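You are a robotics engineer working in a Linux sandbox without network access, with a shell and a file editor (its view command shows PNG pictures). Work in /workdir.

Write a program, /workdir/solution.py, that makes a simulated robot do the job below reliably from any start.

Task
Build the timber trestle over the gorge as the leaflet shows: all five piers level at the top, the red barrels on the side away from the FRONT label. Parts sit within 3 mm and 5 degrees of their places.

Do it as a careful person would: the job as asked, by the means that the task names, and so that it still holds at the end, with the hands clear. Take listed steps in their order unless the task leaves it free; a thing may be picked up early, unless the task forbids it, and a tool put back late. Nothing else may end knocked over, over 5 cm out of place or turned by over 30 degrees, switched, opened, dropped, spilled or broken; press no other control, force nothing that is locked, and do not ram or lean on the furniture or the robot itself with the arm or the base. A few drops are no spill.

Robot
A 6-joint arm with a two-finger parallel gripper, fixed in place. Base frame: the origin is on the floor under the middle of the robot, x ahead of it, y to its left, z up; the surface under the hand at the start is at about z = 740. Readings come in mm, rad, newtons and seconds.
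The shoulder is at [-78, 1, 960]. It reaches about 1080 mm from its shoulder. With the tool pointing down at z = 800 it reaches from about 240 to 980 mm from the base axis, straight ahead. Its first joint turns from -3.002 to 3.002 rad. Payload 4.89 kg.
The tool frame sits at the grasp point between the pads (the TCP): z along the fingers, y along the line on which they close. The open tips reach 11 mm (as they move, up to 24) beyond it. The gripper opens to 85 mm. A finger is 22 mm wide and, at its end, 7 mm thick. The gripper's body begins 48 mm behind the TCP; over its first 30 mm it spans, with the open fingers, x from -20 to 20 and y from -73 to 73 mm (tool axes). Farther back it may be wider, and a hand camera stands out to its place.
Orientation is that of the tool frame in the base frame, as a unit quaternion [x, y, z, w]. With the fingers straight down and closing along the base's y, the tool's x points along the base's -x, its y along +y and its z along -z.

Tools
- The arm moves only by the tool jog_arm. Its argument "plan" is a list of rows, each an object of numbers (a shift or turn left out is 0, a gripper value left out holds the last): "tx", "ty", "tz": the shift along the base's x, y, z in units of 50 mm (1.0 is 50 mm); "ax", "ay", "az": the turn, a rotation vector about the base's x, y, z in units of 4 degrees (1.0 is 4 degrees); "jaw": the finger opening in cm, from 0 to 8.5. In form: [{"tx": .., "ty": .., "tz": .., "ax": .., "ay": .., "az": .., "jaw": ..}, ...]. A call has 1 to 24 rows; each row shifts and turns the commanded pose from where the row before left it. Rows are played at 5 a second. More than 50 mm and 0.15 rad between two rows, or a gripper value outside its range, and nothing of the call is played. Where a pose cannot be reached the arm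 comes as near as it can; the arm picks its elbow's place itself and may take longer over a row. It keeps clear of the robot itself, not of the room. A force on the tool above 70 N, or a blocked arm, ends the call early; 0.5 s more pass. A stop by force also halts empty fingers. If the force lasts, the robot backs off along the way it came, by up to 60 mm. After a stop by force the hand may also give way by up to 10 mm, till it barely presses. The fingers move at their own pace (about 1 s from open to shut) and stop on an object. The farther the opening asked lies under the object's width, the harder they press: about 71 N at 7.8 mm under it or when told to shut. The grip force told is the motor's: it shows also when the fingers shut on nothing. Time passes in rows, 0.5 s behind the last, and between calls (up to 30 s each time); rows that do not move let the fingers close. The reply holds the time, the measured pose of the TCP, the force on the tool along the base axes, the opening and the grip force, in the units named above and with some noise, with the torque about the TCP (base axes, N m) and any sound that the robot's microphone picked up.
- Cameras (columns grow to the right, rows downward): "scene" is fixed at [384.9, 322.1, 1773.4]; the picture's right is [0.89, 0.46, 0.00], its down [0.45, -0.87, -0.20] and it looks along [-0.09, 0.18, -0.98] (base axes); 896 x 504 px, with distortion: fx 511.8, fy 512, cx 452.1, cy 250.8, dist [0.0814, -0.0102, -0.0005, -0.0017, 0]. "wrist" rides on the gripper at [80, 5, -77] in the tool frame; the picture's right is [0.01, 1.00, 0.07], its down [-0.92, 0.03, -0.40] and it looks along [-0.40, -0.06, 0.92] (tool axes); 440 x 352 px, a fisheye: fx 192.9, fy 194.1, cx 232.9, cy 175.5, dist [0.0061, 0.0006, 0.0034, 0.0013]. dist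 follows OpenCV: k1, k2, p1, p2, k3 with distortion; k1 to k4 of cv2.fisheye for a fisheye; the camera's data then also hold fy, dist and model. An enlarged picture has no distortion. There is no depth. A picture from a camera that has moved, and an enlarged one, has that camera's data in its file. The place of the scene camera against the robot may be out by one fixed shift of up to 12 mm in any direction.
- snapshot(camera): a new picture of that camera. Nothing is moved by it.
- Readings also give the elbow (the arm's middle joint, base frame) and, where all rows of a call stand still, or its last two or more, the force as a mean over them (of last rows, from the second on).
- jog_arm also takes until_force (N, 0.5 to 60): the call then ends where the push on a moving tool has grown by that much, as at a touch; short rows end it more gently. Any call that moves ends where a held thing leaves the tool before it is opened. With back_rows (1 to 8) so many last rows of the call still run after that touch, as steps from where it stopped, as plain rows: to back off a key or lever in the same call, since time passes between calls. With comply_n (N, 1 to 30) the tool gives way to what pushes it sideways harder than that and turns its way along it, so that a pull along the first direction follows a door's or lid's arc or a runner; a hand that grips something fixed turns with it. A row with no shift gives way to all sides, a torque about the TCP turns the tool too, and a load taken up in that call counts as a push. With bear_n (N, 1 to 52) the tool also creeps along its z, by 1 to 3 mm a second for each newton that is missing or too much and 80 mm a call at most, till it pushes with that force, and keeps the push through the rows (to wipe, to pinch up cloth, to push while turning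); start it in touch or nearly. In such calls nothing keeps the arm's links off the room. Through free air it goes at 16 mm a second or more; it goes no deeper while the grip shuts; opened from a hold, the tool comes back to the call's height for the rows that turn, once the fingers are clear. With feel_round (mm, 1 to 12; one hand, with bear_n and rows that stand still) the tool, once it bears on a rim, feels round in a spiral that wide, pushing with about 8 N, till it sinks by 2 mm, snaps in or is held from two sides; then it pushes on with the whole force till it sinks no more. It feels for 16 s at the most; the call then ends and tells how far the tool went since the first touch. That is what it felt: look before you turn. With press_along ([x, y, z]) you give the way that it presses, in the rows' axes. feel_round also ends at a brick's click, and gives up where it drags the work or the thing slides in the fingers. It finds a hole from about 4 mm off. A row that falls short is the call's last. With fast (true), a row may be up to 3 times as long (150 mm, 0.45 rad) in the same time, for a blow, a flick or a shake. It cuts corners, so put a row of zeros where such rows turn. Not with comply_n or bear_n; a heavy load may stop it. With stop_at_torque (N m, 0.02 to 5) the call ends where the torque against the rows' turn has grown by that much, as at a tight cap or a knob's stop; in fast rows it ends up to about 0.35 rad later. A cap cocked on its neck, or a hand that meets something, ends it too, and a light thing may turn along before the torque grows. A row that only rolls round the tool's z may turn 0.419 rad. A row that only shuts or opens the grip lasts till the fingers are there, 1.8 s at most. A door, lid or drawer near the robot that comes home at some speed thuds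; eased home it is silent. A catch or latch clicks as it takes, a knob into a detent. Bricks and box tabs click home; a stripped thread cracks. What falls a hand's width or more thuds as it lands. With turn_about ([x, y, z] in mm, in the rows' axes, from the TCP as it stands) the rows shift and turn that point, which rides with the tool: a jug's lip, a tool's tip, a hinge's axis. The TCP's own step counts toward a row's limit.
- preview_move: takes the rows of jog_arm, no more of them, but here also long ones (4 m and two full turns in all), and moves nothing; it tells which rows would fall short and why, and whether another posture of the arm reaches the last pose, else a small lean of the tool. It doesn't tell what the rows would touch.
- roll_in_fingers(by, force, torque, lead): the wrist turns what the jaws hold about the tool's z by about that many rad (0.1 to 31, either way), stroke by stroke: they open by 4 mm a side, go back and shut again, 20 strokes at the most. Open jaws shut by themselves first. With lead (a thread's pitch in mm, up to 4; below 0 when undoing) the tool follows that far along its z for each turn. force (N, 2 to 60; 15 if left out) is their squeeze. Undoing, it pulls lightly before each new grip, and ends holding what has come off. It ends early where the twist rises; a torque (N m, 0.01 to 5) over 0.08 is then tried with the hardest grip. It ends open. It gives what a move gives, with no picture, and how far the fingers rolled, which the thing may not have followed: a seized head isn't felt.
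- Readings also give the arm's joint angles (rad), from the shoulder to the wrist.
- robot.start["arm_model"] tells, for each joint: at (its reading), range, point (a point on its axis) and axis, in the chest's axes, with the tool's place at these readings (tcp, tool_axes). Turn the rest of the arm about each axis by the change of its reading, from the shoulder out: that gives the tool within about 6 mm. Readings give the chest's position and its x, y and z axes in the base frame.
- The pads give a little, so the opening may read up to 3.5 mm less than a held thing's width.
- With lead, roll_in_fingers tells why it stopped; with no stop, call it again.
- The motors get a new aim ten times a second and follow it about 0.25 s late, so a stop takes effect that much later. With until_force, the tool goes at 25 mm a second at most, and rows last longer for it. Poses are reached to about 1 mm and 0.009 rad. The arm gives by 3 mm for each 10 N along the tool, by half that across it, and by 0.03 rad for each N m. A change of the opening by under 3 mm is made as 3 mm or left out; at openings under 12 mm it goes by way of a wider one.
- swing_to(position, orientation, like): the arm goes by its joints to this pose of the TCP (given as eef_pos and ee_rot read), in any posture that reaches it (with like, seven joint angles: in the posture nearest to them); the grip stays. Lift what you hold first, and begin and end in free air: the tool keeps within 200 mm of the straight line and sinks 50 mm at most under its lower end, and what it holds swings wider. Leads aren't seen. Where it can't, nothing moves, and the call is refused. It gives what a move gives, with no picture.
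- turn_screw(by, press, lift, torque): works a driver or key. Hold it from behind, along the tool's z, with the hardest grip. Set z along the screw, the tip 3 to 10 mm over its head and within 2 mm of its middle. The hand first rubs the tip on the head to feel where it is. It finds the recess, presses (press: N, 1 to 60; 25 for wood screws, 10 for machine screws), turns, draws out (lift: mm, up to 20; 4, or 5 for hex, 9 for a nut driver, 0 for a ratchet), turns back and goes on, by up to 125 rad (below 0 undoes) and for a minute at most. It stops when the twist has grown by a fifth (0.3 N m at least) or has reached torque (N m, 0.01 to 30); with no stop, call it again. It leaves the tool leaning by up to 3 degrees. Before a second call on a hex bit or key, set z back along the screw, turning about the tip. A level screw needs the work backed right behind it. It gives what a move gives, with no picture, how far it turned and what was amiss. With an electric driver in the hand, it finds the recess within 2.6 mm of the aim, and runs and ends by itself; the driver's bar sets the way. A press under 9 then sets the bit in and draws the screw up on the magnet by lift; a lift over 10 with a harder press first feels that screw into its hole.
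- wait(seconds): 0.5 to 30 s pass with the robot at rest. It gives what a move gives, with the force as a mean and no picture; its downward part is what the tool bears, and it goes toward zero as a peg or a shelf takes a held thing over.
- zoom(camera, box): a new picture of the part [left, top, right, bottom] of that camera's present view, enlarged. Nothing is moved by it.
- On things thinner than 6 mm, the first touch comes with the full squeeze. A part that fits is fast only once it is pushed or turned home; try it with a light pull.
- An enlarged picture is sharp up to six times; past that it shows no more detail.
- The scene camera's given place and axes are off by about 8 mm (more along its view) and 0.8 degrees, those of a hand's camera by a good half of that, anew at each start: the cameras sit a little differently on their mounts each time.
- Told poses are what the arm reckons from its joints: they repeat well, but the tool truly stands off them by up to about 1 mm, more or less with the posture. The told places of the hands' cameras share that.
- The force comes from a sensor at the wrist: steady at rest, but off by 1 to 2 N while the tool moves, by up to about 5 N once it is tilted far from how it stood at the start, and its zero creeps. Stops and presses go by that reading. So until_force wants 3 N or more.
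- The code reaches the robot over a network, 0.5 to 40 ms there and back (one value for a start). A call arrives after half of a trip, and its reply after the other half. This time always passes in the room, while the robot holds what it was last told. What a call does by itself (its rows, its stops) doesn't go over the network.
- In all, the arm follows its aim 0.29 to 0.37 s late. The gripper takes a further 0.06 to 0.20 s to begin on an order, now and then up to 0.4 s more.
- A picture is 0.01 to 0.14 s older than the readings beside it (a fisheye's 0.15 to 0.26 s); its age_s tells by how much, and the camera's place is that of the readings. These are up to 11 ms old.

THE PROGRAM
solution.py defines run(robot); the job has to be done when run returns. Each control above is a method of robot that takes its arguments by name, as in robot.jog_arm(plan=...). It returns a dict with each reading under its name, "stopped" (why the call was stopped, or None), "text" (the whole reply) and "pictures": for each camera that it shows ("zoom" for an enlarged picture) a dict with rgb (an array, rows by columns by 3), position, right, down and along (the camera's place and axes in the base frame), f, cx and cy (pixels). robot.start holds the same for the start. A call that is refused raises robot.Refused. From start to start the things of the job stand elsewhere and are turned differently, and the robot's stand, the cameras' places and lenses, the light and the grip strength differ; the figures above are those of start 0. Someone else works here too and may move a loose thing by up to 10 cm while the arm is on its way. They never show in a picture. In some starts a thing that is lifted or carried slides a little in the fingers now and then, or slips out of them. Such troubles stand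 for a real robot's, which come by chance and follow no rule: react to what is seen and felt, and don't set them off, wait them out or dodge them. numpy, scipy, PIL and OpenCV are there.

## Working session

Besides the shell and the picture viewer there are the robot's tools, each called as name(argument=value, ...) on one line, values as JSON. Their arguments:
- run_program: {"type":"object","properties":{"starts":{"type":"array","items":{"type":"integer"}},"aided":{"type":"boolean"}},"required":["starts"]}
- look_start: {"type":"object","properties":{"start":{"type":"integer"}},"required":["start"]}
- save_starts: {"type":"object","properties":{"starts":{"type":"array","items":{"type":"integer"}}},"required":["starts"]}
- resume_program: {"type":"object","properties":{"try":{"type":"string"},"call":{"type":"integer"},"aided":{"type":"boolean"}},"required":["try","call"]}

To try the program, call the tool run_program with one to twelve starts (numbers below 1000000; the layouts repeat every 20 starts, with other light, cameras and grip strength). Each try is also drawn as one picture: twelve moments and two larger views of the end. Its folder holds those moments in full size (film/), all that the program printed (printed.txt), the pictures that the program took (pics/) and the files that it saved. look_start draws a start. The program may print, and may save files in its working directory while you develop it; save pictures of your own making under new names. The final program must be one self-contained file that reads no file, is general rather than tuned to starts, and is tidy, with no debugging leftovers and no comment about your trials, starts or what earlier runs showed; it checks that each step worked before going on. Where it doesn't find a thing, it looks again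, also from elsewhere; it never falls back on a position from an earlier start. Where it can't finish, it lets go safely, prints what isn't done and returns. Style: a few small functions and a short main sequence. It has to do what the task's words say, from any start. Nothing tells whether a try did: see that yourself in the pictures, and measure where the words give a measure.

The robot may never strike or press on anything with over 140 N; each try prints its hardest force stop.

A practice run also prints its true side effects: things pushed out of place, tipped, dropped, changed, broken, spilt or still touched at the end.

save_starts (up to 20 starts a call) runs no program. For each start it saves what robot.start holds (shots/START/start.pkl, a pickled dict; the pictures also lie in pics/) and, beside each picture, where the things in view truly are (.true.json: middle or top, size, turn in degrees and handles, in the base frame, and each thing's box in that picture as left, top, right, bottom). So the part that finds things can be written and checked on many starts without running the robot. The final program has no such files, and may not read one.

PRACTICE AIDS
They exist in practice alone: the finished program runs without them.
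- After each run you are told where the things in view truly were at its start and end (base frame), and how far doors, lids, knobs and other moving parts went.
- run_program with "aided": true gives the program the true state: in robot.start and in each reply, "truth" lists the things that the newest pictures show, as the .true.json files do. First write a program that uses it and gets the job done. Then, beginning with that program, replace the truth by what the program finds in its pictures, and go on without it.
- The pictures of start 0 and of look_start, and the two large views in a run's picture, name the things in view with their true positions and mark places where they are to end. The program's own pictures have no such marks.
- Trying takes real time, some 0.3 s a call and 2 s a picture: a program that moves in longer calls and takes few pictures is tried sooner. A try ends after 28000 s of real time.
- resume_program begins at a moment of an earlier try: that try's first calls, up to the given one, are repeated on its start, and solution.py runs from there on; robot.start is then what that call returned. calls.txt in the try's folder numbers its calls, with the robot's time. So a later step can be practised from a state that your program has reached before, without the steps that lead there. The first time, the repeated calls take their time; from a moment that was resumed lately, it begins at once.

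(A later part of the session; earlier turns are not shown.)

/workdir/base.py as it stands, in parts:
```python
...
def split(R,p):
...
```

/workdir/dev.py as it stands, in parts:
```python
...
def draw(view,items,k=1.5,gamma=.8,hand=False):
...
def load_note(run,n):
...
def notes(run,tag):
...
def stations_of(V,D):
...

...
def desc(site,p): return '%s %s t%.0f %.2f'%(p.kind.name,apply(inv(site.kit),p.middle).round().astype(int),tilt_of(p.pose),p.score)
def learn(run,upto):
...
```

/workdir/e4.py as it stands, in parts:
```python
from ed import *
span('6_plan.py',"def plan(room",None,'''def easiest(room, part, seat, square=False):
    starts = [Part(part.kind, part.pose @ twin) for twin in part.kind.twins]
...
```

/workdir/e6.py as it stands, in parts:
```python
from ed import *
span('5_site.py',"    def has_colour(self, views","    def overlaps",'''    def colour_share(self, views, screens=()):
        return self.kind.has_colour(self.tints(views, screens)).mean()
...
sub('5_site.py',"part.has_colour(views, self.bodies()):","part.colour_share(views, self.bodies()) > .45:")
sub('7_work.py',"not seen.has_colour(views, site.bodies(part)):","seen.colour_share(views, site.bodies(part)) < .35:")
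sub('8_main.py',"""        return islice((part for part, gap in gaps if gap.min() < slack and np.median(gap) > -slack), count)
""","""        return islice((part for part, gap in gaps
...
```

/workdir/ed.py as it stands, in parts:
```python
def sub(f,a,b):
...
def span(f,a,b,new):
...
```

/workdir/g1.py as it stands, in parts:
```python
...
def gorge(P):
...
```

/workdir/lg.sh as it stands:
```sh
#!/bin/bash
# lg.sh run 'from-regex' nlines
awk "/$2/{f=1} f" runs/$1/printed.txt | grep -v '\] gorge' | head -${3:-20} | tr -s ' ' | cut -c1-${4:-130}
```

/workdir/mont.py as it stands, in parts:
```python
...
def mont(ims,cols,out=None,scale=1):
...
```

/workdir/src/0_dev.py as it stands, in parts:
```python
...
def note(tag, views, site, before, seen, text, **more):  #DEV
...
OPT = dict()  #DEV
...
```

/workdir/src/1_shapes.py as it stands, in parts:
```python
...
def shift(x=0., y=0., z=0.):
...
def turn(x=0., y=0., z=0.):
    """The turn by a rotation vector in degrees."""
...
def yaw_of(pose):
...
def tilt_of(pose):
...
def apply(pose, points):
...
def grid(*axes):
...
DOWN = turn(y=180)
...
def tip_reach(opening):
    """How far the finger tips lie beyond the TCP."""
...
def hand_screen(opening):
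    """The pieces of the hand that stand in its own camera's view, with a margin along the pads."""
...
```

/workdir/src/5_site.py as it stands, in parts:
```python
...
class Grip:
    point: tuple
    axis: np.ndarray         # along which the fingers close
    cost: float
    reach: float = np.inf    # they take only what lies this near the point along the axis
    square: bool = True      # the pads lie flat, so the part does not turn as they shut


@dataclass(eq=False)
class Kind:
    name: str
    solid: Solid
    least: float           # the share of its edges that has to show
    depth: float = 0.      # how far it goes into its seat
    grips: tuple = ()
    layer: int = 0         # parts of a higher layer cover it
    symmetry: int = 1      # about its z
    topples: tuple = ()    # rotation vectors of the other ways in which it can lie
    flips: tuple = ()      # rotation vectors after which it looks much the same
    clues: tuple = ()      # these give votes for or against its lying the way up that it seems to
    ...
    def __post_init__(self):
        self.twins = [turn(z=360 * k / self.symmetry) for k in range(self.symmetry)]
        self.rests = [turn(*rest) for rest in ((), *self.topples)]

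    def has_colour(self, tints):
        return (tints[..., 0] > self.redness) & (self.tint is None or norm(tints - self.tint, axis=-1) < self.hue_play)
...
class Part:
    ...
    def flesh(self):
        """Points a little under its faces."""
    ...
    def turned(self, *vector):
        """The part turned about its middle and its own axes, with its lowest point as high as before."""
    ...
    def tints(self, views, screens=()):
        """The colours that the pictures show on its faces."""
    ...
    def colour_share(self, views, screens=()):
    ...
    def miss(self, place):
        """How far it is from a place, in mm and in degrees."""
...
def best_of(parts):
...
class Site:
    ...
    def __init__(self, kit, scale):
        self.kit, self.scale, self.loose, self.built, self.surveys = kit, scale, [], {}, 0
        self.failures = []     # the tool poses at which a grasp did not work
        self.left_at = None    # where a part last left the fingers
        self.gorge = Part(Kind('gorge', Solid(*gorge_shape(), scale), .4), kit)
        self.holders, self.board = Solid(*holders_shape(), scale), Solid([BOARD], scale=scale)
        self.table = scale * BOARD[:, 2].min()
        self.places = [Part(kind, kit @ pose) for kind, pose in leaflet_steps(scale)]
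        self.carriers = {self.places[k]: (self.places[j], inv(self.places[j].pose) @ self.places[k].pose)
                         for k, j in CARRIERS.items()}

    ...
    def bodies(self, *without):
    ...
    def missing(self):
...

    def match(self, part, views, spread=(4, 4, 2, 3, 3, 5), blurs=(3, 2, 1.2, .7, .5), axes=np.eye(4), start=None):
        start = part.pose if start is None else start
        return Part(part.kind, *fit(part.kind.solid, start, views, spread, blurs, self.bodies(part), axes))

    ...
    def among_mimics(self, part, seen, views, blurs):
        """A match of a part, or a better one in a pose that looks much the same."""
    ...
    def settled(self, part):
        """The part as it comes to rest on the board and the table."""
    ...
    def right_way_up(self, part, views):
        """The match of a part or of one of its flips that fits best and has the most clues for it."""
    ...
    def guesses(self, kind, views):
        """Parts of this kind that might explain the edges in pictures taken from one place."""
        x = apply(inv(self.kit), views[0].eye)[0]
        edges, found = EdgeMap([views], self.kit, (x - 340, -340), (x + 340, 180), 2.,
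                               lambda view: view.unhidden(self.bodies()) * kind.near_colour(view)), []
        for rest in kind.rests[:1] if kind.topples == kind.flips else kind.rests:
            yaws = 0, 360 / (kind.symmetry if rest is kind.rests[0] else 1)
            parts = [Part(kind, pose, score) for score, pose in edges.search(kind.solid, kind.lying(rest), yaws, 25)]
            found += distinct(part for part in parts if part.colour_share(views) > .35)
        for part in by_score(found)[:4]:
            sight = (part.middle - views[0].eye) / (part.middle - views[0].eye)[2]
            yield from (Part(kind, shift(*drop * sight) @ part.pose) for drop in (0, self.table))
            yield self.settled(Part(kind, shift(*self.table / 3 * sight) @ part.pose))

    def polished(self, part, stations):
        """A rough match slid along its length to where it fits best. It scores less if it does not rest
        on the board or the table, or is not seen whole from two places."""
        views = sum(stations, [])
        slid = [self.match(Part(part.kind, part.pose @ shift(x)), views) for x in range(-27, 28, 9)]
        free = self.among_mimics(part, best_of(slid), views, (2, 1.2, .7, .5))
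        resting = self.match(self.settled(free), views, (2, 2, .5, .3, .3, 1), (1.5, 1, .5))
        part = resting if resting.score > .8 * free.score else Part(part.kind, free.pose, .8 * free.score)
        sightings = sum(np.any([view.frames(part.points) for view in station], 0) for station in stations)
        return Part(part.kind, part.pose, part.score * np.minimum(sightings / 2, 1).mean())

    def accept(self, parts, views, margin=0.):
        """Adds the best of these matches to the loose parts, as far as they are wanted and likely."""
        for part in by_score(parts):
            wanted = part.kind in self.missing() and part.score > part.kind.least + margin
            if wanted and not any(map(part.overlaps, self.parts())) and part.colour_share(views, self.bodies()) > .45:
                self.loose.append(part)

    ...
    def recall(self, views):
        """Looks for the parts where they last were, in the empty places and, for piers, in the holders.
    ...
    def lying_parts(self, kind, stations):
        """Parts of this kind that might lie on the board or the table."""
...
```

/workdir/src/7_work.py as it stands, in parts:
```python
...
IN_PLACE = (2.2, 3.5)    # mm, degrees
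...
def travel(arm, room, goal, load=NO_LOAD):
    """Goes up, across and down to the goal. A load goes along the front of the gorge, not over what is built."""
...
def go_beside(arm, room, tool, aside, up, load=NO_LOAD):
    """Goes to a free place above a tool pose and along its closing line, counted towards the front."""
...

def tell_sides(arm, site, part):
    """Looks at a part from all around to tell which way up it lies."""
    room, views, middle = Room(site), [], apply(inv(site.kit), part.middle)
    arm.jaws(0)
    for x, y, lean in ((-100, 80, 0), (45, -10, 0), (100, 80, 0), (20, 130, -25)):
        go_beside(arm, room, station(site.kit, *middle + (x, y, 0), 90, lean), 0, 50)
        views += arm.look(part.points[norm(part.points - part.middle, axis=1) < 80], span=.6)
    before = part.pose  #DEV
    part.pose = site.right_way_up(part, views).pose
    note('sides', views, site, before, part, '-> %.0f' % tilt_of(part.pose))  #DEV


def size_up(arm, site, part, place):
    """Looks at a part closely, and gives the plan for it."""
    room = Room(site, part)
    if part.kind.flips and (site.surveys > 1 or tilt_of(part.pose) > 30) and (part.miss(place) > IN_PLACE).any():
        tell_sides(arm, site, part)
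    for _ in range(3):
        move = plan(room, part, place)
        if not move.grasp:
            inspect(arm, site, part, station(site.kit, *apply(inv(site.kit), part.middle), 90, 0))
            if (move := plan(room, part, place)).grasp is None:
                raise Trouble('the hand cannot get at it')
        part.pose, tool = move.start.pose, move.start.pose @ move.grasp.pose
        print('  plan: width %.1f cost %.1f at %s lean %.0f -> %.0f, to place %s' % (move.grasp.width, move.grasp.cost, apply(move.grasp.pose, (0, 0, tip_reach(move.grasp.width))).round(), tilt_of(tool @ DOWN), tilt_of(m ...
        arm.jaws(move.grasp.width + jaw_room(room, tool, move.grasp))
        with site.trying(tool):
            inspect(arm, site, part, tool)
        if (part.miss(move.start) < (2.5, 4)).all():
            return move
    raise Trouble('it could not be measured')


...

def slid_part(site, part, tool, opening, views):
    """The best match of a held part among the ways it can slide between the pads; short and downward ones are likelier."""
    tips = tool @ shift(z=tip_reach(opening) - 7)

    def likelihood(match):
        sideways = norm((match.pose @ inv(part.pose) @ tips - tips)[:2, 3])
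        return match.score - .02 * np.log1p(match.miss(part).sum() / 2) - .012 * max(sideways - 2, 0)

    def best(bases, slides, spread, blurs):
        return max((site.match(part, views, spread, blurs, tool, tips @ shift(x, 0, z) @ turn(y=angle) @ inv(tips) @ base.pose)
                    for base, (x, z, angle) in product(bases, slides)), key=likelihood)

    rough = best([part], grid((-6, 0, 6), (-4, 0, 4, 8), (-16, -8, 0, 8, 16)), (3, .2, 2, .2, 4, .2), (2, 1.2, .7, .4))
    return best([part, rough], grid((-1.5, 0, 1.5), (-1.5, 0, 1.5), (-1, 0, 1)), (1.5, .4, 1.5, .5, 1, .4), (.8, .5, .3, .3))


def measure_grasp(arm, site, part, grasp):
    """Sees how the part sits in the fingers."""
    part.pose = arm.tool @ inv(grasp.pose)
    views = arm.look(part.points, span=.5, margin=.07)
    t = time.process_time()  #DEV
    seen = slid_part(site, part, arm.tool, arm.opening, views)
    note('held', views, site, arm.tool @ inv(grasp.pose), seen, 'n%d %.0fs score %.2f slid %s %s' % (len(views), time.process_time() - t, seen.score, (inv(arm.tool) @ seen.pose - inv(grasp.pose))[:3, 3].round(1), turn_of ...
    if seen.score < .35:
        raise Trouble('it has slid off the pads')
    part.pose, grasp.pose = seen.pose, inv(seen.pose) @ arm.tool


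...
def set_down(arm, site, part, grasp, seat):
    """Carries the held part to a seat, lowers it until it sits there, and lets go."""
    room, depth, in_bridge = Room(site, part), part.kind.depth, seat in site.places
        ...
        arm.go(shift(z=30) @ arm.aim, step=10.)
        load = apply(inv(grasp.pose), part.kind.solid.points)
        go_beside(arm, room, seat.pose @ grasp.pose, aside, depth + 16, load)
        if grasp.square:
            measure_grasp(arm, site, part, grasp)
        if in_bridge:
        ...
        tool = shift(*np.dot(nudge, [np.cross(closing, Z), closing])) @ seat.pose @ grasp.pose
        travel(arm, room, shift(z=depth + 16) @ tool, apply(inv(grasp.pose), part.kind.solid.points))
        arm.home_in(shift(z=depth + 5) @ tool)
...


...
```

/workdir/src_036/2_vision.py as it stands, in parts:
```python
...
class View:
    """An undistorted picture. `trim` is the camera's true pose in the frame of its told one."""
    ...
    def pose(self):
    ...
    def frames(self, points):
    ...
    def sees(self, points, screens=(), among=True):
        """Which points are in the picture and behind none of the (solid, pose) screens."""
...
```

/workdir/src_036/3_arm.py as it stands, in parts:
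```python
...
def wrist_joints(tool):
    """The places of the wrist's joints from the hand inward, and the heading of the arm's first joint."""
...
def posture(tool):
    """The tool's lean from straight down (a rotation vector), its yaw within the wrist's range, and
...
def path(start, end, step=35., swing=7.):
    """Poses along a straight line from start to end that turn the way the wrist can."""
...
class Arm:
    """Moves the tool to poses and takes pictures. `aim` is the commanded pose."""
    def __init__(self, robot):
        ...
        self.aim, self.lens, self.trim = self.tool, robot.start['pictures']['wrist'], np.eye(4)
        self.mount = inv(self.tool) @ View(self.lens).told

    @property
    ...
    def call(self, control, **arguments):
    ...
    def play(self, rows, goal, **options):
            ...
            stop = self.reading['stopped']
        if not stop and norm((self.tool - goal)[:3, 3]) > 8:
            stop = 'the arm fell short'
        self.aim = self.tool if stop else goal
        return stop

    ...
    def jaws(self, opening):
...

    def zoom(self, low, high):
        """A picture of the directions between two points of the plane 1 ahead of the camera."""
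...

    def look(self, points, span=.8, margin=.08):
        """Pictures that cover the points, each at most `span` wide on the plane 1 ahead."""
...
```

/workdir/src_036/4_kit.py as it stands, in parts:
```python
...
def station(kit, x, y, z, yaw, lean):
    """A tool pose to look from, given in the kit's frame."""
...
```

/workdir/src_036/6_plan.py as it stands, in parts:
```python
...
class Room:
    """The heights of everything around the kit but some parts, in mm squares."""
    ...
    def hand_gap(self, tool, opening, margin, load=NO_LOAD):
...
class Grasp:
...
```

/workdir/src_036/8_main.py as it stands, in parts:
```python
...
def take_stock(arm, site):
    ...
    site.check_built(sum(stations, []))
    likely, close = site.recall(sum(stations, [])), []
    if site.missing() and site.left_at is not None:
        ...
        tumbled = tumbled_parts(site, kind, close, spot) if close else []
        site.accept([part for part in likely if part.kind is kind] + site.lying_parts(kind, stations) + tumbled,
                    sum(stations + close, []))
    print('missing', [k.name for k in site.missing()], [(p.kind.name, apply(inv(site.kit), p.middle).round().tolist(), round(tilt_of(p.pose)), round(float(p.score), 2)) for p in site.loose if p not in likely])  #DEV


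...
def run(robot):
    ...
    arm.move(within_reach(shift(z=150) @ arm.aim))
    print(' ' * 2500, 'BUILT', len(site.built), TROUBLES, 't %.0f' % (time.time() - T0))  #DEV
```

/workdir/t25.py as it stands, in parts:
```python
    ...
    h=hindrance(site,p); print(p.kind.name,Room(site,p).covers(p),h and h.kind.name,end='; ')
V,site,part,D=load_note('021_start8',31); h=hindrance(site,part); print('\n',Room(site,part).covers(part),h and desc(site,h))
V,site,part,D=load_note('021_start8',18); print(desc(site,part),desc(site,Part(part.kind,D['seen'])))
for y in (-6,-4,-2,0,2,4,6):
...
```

View /workdir/v/a.png

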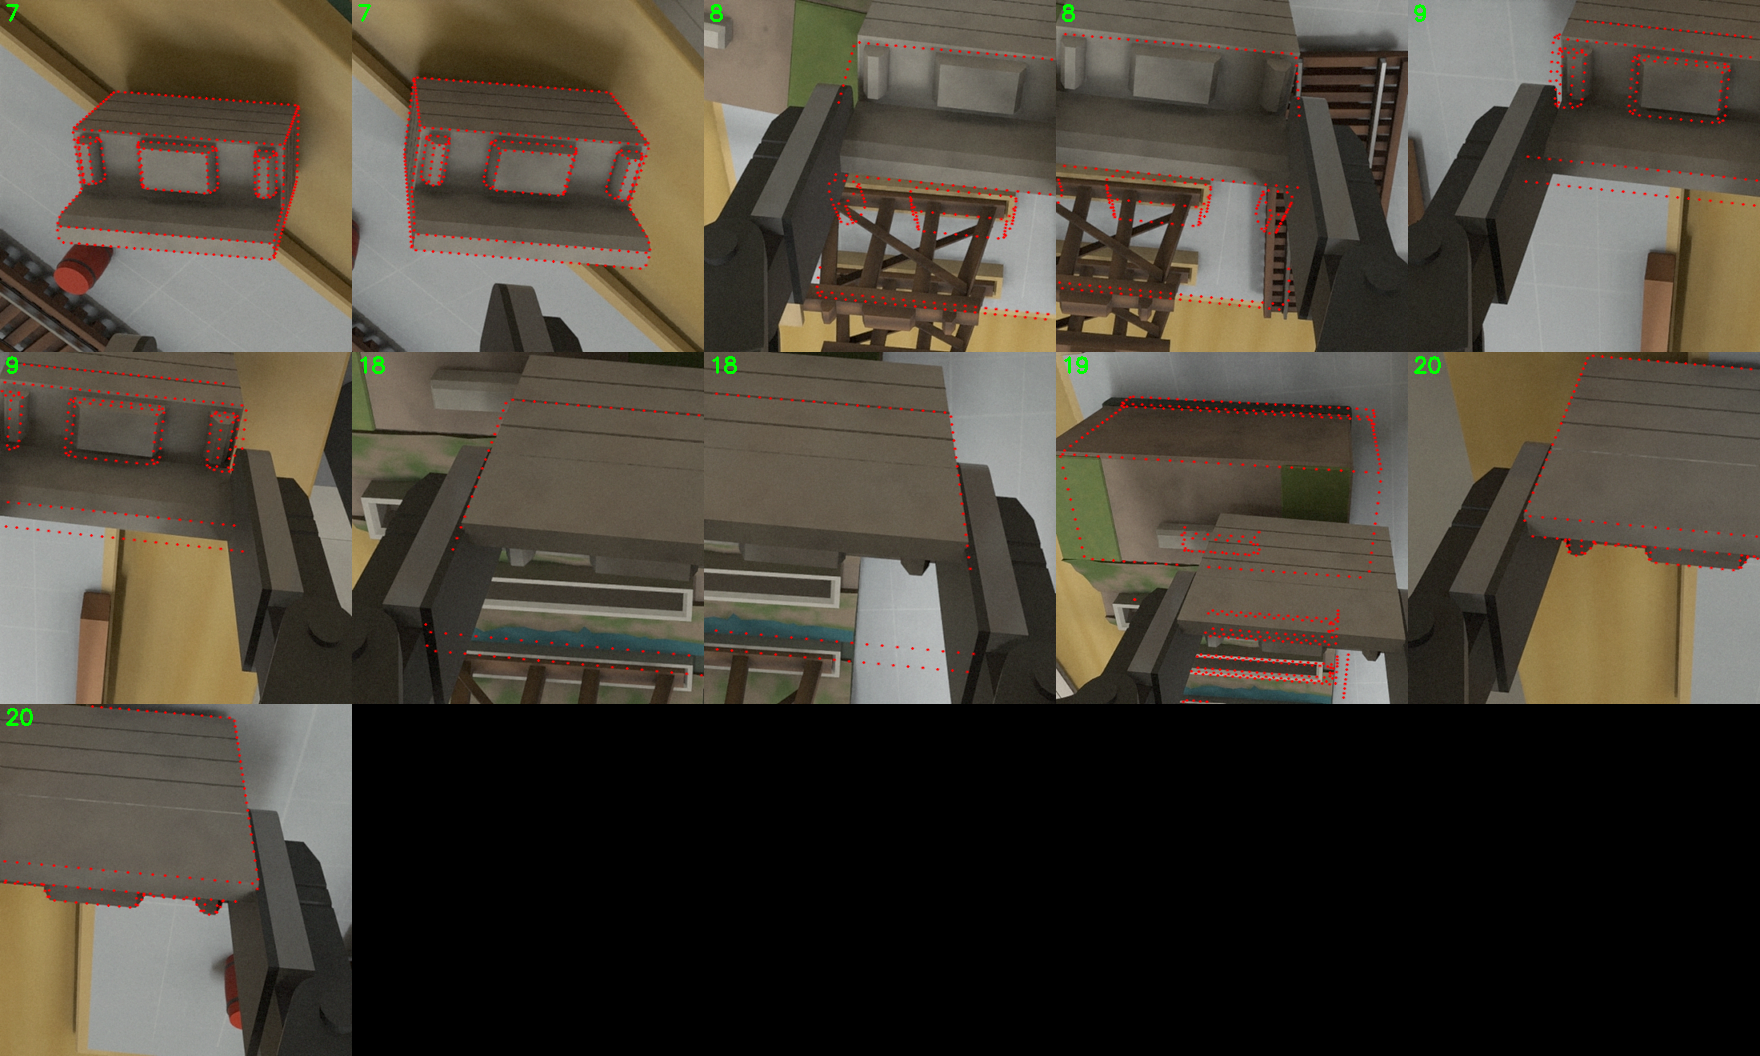

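```bash
cd /workdir && export OMP_NUM_THREADS=1 OPENBLAS_NUM_THREADS=1; cat > t39.py <<'EOF'
from dev import *
run='036_start69'; learn(run,55)
V,site,_,D=load_note(run,55); st=stations_of(V,D)
site.loose=[p for p in site.loose if p.kind.name!='stringer']
kind=[k for k in site.missing()][0]; print(kind.name,kind.tint)
print('gorge',apply(inv(site.kit),site.gorge.pose[:3,3]).round())
for s in st:
    G=list(site.guesses(kind,s)); print([desc(site,site.match(g,V)) for g in G[::3]])
P=site.lying_parts(kind,st)
for p in P: print(desc(site,p),'%.2f'%p.colour_share(V,site.bodies()))
V2,site,q,D2=load_note(run,notes(run,'sides')[1]); q.pose=D2['seen']; print('true',desc(site,q),yaw_of(inv(site.kit)@q.pose))
for p in (q,q.turned(90)): print(desc(site,site.match(q,V,start=p.pose)),np.median(p.tints(V),0),p.colour_share(V))
mont([draw(v,[],.8) for v in V if v.frames(q.points).mean()>.25][:10],5,'v/a.png')
EOF
python3 t39.py; ./lg.sh 036_start69 '\[74\]' 8 200
```

```text
stringer [0.34259149 0.37977591]
gorge [-3. 37.  1.]
[]
['stringer [  44 -173    3] t3 0.53']
['stringer [  44 -173    3] t3 0.52']
['stringer [  44 -173    3] t3 0.53', 'stringer [ -92 -198    9] t7 0.28']
['stringer [  44 -173    3] t3 0.52']
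[]
stringer [  44 -173    5] t0 0.44 0.96
stringer [-125 -199    4] t4 0.30 0.24
true stringer [ -46 -192    5] t0 0.00 179.38792087451432
stringer [ -47 -199    6] t5 0.32 [-0.00456379  0.03985322] 0.09144542772861357
stringer [ -45 -187    2] t84 0.25 [0.03012004 0.09484719] 0.14678899082568808
 [74] close [ -1. 51. 128.]
missing [] [('stringer', [44.0, -173.0, 5.0], 0, 0.47)]
Next: the stringer
 call 1049 t 1440
 t4 0.41 -8.7/12 t94 0.62 +10.9/12 t180 0.44 -7.3/12 t90 0.51 +5.1/12 [75] sides -> 94
 plan: width 11.2 cost 1.5 at [78. 1. 6.] lean 4 -> 69, to place [41. 21.]
 mimics 0.81 0.80 0.64 0.81 0.81 0.81 0.65 0.80 0.81
 [76] inspect n7 score 0.80 moved [0.9 3.9]
```

View /workdir/v/a.png

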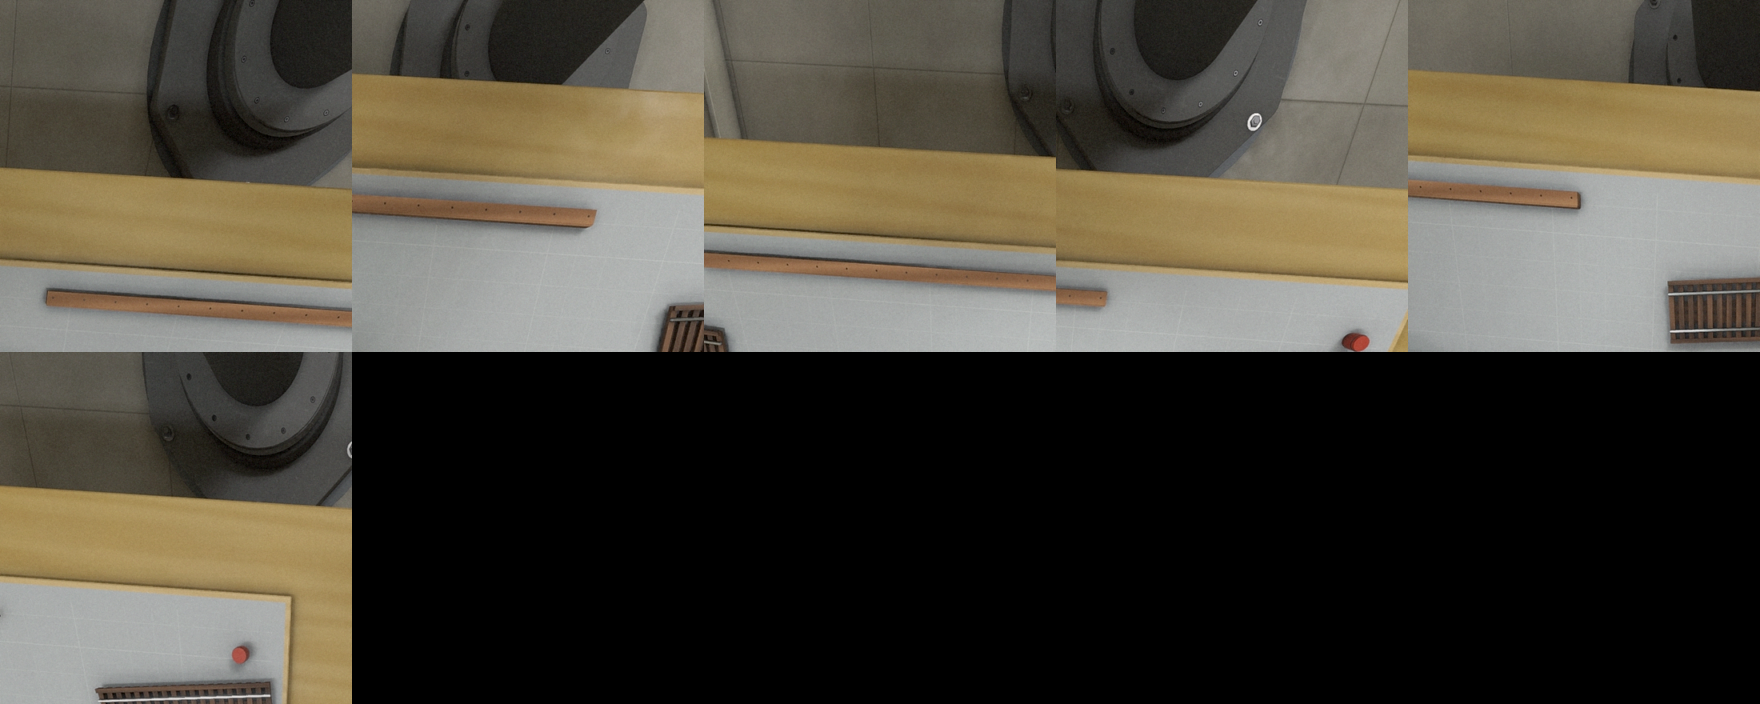

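```bash
cd /workdir && export OMP_NUM_THREADS=1 OPENBLAS_NUM_THREADS=1; python3 - <<'EOF'
from ed import *
# viewpoints
sub('3_arm.py','''        self.mount = inv(self.tool) @ View(self.lens).told
''','''        self.first_view = View(self.lens)
        self.mount = inv(self.tool) @ self.first_view.told
''')
sub('3_arm.py','''    def zoom(self, low, high):''','''    def would_see(self, tool, points, screens):
        """Which points the hand camera would see closely from a tool pose."""
        view = copy(self.first_view)
        view.told, view.screens = tool @ self.mount, [(hand_screen(round(self.opening)), tool)]
        return view.sees(points, screens, norm(points - view.eye, axis=1) < 210)

    def zoom(self, low, high):''')
span('7_work.py','def tell_sides','def size_up','''def vantage_points(arm, room, part):
    """For each of four sides of a part, the free tool pose from which the camera sees most of it."""
    spots, screens = part.flesh[:80], room.site.bodies(part)
    length = max(part.pose[:3, :3].T * np.ptp(part.kind.solid.corners, axis=0)[:, None] * (1, 1, 0), key=norm)
    hands = [turn(z=yaw_of(room.site.kit) + yaw) @ DOWN for yaw in (90, 45, 135, 0, 180)]
    for side in np.arctan2(length[1], length[0]) + np.radians((50, 115, 230, 295)):
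        eyes = [part.middle + along * length + (85 * np.cos(side), 85 * np.sin(side), z) for z in (125, 165) for along in (0, -.3, .3)]
        tools = [shift(*eye - (hand @ arm.mount)[:3, 3]) @ hand for eye, hand in product(eyes, hands)]
        tools = [tool for tool in tools if min(posture(tool)[2:]) > 8 and room.hand_gap(tool, arm.opening, 12) > 15]
        shares = [arm.would_see(tool, spots, screens).mean() for tool in tools]
        if max(shares, default=0) > .15:
            yield tools[np.argmax(np.array(shares) > .9 * max(shares))]


def tell_sides(arm, site, part):
    """Looks at a part from all around to tell which way up it lies."""
    room, views = Room(site), []
    arm.jaws(0)
    for tool in vantage_points(arm, room, part):
        travel(arm, room, tool)
        views += arm.look(part.points[arm.would_see(tool, part.points, site.bodies(part))], span=.7)
    before = part.pose  #DEV
    part.pose = site.right_way_up(part, views).pose
    note('sides', views, site, before, part, '-> %.0f' % tilt_of(part.pose))  #DEV


''')
sub('7_work.py','''    if part.kind.flips and (site.surveys > 1 or tilt_of(part.pose) > 30) and (part.miss(place) > IN_PLACE).any():
''','''    if part.kind.flips and not site.surely_upright(part):
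''')
sub('5_site.py','''    def match(self, part, views, spread=''','''    def surely_upright(self, part):
        """Whether a part stands as it was laid out, or in one of its places."""
        return tilt_of(part.pose) < 30 and any(other.kind is part.kind and (part.miss(other) < 4).all()
                                               for other in (*self.laid_out, *self.places))

    def match(self, part, views, spread=''')
sub('5_site.py','''        self.left_at = None ''','''        self.laid_out = []     # the parts as they were first found
        self.left_at = None ''')
sub('5_site.py','''        free = self.among_mimics(part, best_of(slid), views, (2, 1.2, .7, .5))
        resting = self.match(self.settled(free), views, (2, 2, .5, .3, .3, 1), (1.5, 1, .5))
''','''        free = self.among_mimics(part, best_of(slid), views, (2, 1.2, .7, .5))
        resting = best_of(self.match(self.settled(free.turned(*flip)), views, (2, 2, .5, .3, .3, 1), (1.5, 1, .5))
                          for flip in part.kind.look_alikes)
''')
sub('5_site.py','''for flip in part.kind.look_alikes)''','''for flip in [(), (90,)][:1 + part.kind.rolls_unseen])''')
sub('5_site.py','''kind.rests[:1] if kind.topples == kind.flips else kind.rests''','''kind.rests[:1] if kind.rolls_unseen else kind.rests''')
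sub('5_site.py','''        self.rests = [turn(*rest) for rest in ((), *self.topples)]
''','''        self.rests = [turn(*rest) for rest in ((), *self.topples)]
        self.rolls_unseen = (90,) in self.flips
''')
sub('8_main.py','''        site.accept([part for part in likely if part.kind is kind] + site.lying_parts(kind, stations) + tumbled,
                    sum(stations + close, []))
''','''        found += site.lying_parts(kind, stations) + tumbled
        site.accept([part for part in likely + found if part.kind is kind], sum(stations + close, []))
    site.accept(found, sum(stations + close, []), margin=-.07, colour=.75)
''')
sub('8_main.py','likely, close = site.recall(sum(stations, [])), []','likely, close, found = site.recall(sum(stations, [])), [], []')
sub('8_main.py','''    print('missing', ''','''    site.laid_out = site.laid_out or list(map(replace, site.loose))
    print('missing', ''')
sub('5_site.py','def accept(self, parts, views, margin=0.):','def accept(self, parts, views, margin=0., colour=.45):')
sub('5_site.py','part.colour_share(views, self.bodies()) > .45','part.colour_share(views, self.bodies()) > colour')
# slides
sub('6_plan.py','''    square: bool


def grasp_at''','''    square: bool

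    def bite(self, kind):
        """How far the part reaches up between the fingers."""
        points = apply(inv(self.pose), kind.solid.points)
        return tip_reach(self.width) - points[abs(points[:, 0]) < 12, 2].min(initial=20)

    def load(self, kind):
        """The part's points in the tool frame, also as they would be after sliding half of its bite."""
        points = apply(inv(self.pose), kind.solid.points)
        return np.vstack([points, points + self.bite(kind) / 2 * Z])


def grasp_at''')
sub('7_work.py','def slid_part(site, part, tool, opening, views):','def slid_part(site, part, grasp, views):')
sub('7_work.py','''    tips = tool @ shift(z=tip_reach(opening) - 7)
''','''    tips = part.pose @ grasp.pose @ shift(z=tip_reach(grasp.width) - 7)
''')
sub('7_work.py','site.match(part, views, spread, blurs, tool, tips @','site.match(part, views, spread, blurs, tips, tips @')
sub('7_work.py','''    rough = best([part], grid((-6, 0, 6), (-4, 0, 4, 8), (-16, -8, 0, 8, 16)), (3, .2, 2, .2, 4, .2), (2, 1.2, .7, .4))
''','''    drops = np.arange(-4, max(.7 * grasp.bite(part.kind), 9), 4)
    rough = best([part], grid((-6, 0, 6), drops, (-16, -8, 0, 8, 16)), (3, .2, 2, .2, 4, .2), (2, 1.2, .7, .4))
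''')
sub('7_work.py','views = arm.look(part.points, span=.5, margin=.07)','views = arm.look(apply(arm.tool, grasp.load(part.kind)), span=.55, margin=.06)')
sub('7_work.py','slid_part(site, part, arm.tool, arm.opening, views)','slid_part(site, part, grasp, views)')
sub('7_work.py','''        load = apply(inv(grasp.pose), part.kind.solid.points)
        go_beside(arm, room, seat.pose @ grasp.pose, aside, depth + 16, load)
''','''        go_beside(arm, room, seat.pose @ grasp.pose, aside, depth + 16, grasp.load(part.kind))
''')
sub('7_work.py','@ tool, apply(inv(grasp.pose), part.kind.solid.points))','@ tool, grasp.load(part.kind))')
EOF
cat > t40.py <<'EOF'
from dev import *
for run,n in (('036_start69',8),('036_start69',9),('036_start69',13),('036_start69',18),('036_start69',20),('036_start69',23)):
    V,site,p,D=load_note(run,n); d=D['views'][0]; g=Grasp(inv(p.pose)@d['tool'],d['opening'],0,0,True); s=slid_part(site,p,g,V); print(run,n,'%.2f bite %.0f'%(s.score,g.bite(p.kind)),(inv(d['tool'])@(s.pose-p.pose))[:3,3].round(1),s.miss(p).round(1))
class R: start=pickle.load(open('shots/18/start.pkl','rb'))
arm=Arm(R); arm.reading=dict(arm.reading,gripper_width=0)
for run,n in (('036_start58',45),('036_start58',39),('036_start69',notes('036_start69','sides')[-1]),('028_start2',notes('028_start2','sides')[0])):
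    V,site,p,D=load_note(run,n); t=time.time(); print(desc(site,p))
    for tool in vantage_points(arm,Room(site),p): print('  ',apply(inv(site.kit)@tool,arm.mount[:3,3]).round(),round(yaw_of(inv(site.kit)@tool@DOWN)),arm.would_see(tool,p.points,site.bodies(p)).mean().round(2))
    print(time.time()-t)
EOF
python3 t40.py; python3 t39.py | tail -5 | head -2; grep -B3 'fell short' runs/036_start58/printed.txt | cut -c1-150
```

```text
036_start69 8 0.55 bite 35 [ 4.1  0.6 23.4] [23.9  1.6]
036_start69 9 0.49 bite 35 [ 6.   0.7 23.4] [24.   2.9]
036_start69 13 0.69 bite 36 [0.3 0.3 5.6] [5.7 0.2]
036_start69 18 0.72 bite 36 [ 2.4  0.4 14. ] [14.1  3.3]
036_start69 20 0.62 bite 40 [-0.3  0.2 16.1] [16.   4.2]
036_start69 23 0.66 bite 36 [ 0.1  0.5 -0.5] [0.7 0.4]
stringer [-162   83    5] t0 0.00
   [-218.   19.  170.] 135 0.58
   [-128.    5.  170.] 90 0.41
0.15161442756652832
stringer [  10 -139    6] t1 0.00
   [164. -73. 171.] 0 0.12
   [ -44. -205.  171.] 90 0.63
   [  47. -216.  171.] 90 0.59
0.10232090950012207
barrel [ 194 -151    9] t0 0.00
   [247. -85. 174.] 180 1.0
   [156. -75. 134.] 0 1.0
   [ 141. -217.  134.] 90 1.0
   [ 232. -227.  134.] 90 1.0
0.10081052780151367
barrel [ -67 -121    9] t180 0.00
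   [ -81. -205.  134.] 45 1.0
   [   3. -170.  134.] 90 1.0
0.10573148727416992
stringer [  44 -173    4] t90 0.72 0.93
stringer [-125 -199    4] t4 0.30 0.24
  call 755 t 1202
   t0 0.41 -1.0/1   t88 0.43 +1.0/1   t180 0.40 -2.0/2   t100 0.40 +1.0/1  [65] sides -> 88
  plan: width 12.9 cost 8.1 at [135.  -1.   6.] lean 17 -> 15, to place [295. 120.]
Trouble: the arm fell short
--
Trouble: it is not where it was
  [81] survey 
  gorge in survey 0.62 [0.3 0. ]
Trouble: the arm fell short
--
Trouble: it is not where it was
  [90] survey 
  gorge in survey 0.62 [0.2 0. ]
Trouble: the arm fell short
--
  [92] close [ -0.  15. 131.]
missing [] [('stringer', [-161.0, 82.0, 5.0], 5, 0.65)]
Stopped, as the stringer could not be placed. Not placed: stringer, deck, deck, barrel, barrel.
                                                                                                                                                      
```

```bash
cd /workdir && export OMP_NUM_THREADS=1 OPENBLAS_NUM_THREADS=1; python3 - <<'EOF'
from ed import *
sub('3_arm.py','axis=1) < 210)','axis=1) < 235)')
sub('7_work.py','''    hands = [turn(z=yaw_of(room.site.kit) + yaw) @ DOWN for yaw in (90, 45, 135, 0, 180)]
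''','''    hands = [turn(z=yaw_of(room.site.kit) + yaw) @ turn(y=lean) @ DOWN for yaw in (90, 45, 135, 0, 180) for lean in (0, 25, -25)]
''')
sub('7_work.py','''        eyes = [part.middle + along * length + (85 * np.cos(side), 85 * np.sin(side), z) for z in (125, 165) for along in (0, -.3, .3)]
''','''        eyes = [part.middle + along * length + (90 * np.cos(side), 90 * np.sin(side), z)
                for z in (125, 160, 195) for along in (0, -.3, .3)]
''')
sub('7_work.py','np.radians((50, 115, 230, 295))','np.radians((45, 120, 225, 300))')
sub('7_work.py','.7 * grasp.bite','.85 * grasp.bite')
sub('6_plan.py','self.bite(kind) / 2 * Z','.7 * self.bite(kind) * Z')
sub('6_plan.py','after sliding half of its bite','after sliding most of its bite')
EOF
sed -i '2,3d' t40.py; cat >> t40.py <<'EOF'
for n in (65,81,90):
    V,site,p,D=load_note('036_start58',n); a=D['views'][-1]['tool']; print(n,a[:3,3].round(),np.round(posture(a)[1:]),round(wrist_joints(a)[1]))
    if n==65: continue
    for x, y, lean in ((-80, -10, 0), (-70, 130, -15), (80, 120, -15), (70, 0, 0)):
        b=station(site.kit, x, min(15 + y, 90), 260, 90, lean); print(b[:3,3].round(),[(round(wrist_joints(q)[1]),round(posture(q)[3])) for q in path(a,b)]); a=b
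EOF
python3 t40.py; sed -n '1086,1096p;765,771p' runs/036_start58/calls.txt | tr '\n' ';'
```

```text
stringer [-162   83    5] t0 0.00
   [-227.   21.  200.] 90 0.63
   [-119.    4.  165.] 90 0.57
0.35137438774108887
stringer [  10 -139    6] t1 0.00
   [ 73. -75. 166.] -180 0.36
   [-36. -62. 201.] 0 0.38
   [  47. -202.  131.] 90 0.8
   [  56. -217.  131.] 90 0.82
0.35639190673828125
barrel [ 194 -151    9] t0 0.00
   [256. -86. 134.] 180 1.0
   [147. -74. 134.] 0 1.0
   [ 132. -216.  134.] 90 1.0
   [ 241. -228.  134.] 90 1.0
0.3139193058013916
barrel [ -67 -121    9] t180 0.00
   [-44. -34. 204.] 0 1.0
   [-145.  -77.  169.] 0 1.0
   [ -90. -209.  134.] 90 1.0
   [  11. -166.  134.] 90 1.0
0.35060787200927734
65 [ 470.  586. 1049.] [ 54. 160.  12.] 46
81 [  73.  545. 1068.] [ 54. 147. 130.] 75
[ 431.  427. 1014.] [(75, 130), (71, 130), (67, 124), (63, 120), (59, 119), (55, 121), (52, 124), (48, 130), (45, 139), (41, 149), (38, 161), (35, 176)]
[ 489.  490. 1014.] [(35, 176), (37, 224), (38, 176), (38, 129)]
[ 610.  401. 1014.] [(38, 129), (36, 126), (34, 123), (32, 118), (29, 112), (27, 105)]
[ 558.  347. 1014.] [(27, 105), (26, 149), (24, 192), (22, 217)]
90 [ 129.  623. 1068.] [ 54. 151. 161.] 71
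[ 431.  427. 1014.] [(71, 161), (68, 177), (65, 193), (62, 207), (59, 202), (55, 192), (52, 185), (49, 179), (45, 175), (42, 173), (39, 174), (35, 176)]
[ 489.  490. 1014.] [(35, 176), (37, 224), (38, 176), (38, 129)]
[ 610.  401. 1014.] [(38, 129), (36, 126), (34, 123), (32, 118), (29, 112), (27, 105)]
[ 558.  347. 1014.] [(27, 105), (26, 149), (24, 192), (22, 217)]
765 906.9 s zoom;766 908.6 s jog_arm;767 908.6 s zoom;768 925.6 s jog_arm;769 930.5 s jog_arm;770 931.9 s jog_arm;771 933.3 s jog_arm;1086 1325.8 s zoom;1087 1325.8 s zoom;1088 1329.5 s jog_arm;1089 1329.6 s zoom;1090 1329.6 s zoom;1091 1329.6 s zoom;1092 1329.7 s zoom;1093 1331.1 s jog_arm;1094 1332.7 s jog_arm;1095 1334.1 s jog_arm;1096 1334.9 s jog_arm;
```

```bash
cd /workdir && python3 - <<'EOF'
from ed import *
sub('3_arm.py','''        if not stop and norm((self.tool - goal)[:3, 3]) > 8:
            stop = 'the arm fell short'
''','''        if not stop and norm((self.tool - goal)[:3, 3]) > 2 and not options:
            e = norm((self.tool - goal)[:3, 3]); why = [l for l in self.reading['text'].split('\\n') if 'out of reach' in l]  #DEV
            self.reading = self.call('wait', seconds=.7)
            print('  settle %.1f -> %.1f' % (e, norm((self.tool - goal)[:3, 3])), why)  #DEV
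        if not stop and norm((self.tool - goal)[:3, 3]) > 8:
            stop = 'the arm fell short'
''')
sub('8_main.py','''    site.laid_out = site.laid_out or list(map(replace, site.loose))
''','''    site.laid_out = site.laid_out or list(map(replace, site.loose))
    if OPT.get('sides'): site.laid_out = []  #DEV
''')
sub('8_main.py',"print(' ' * 2500, 'BUILT'","print('\\n' * 1200, 'BUILT'")
EOF
./opt.sh "sides=1"
```

```text
1723 solution.py
```

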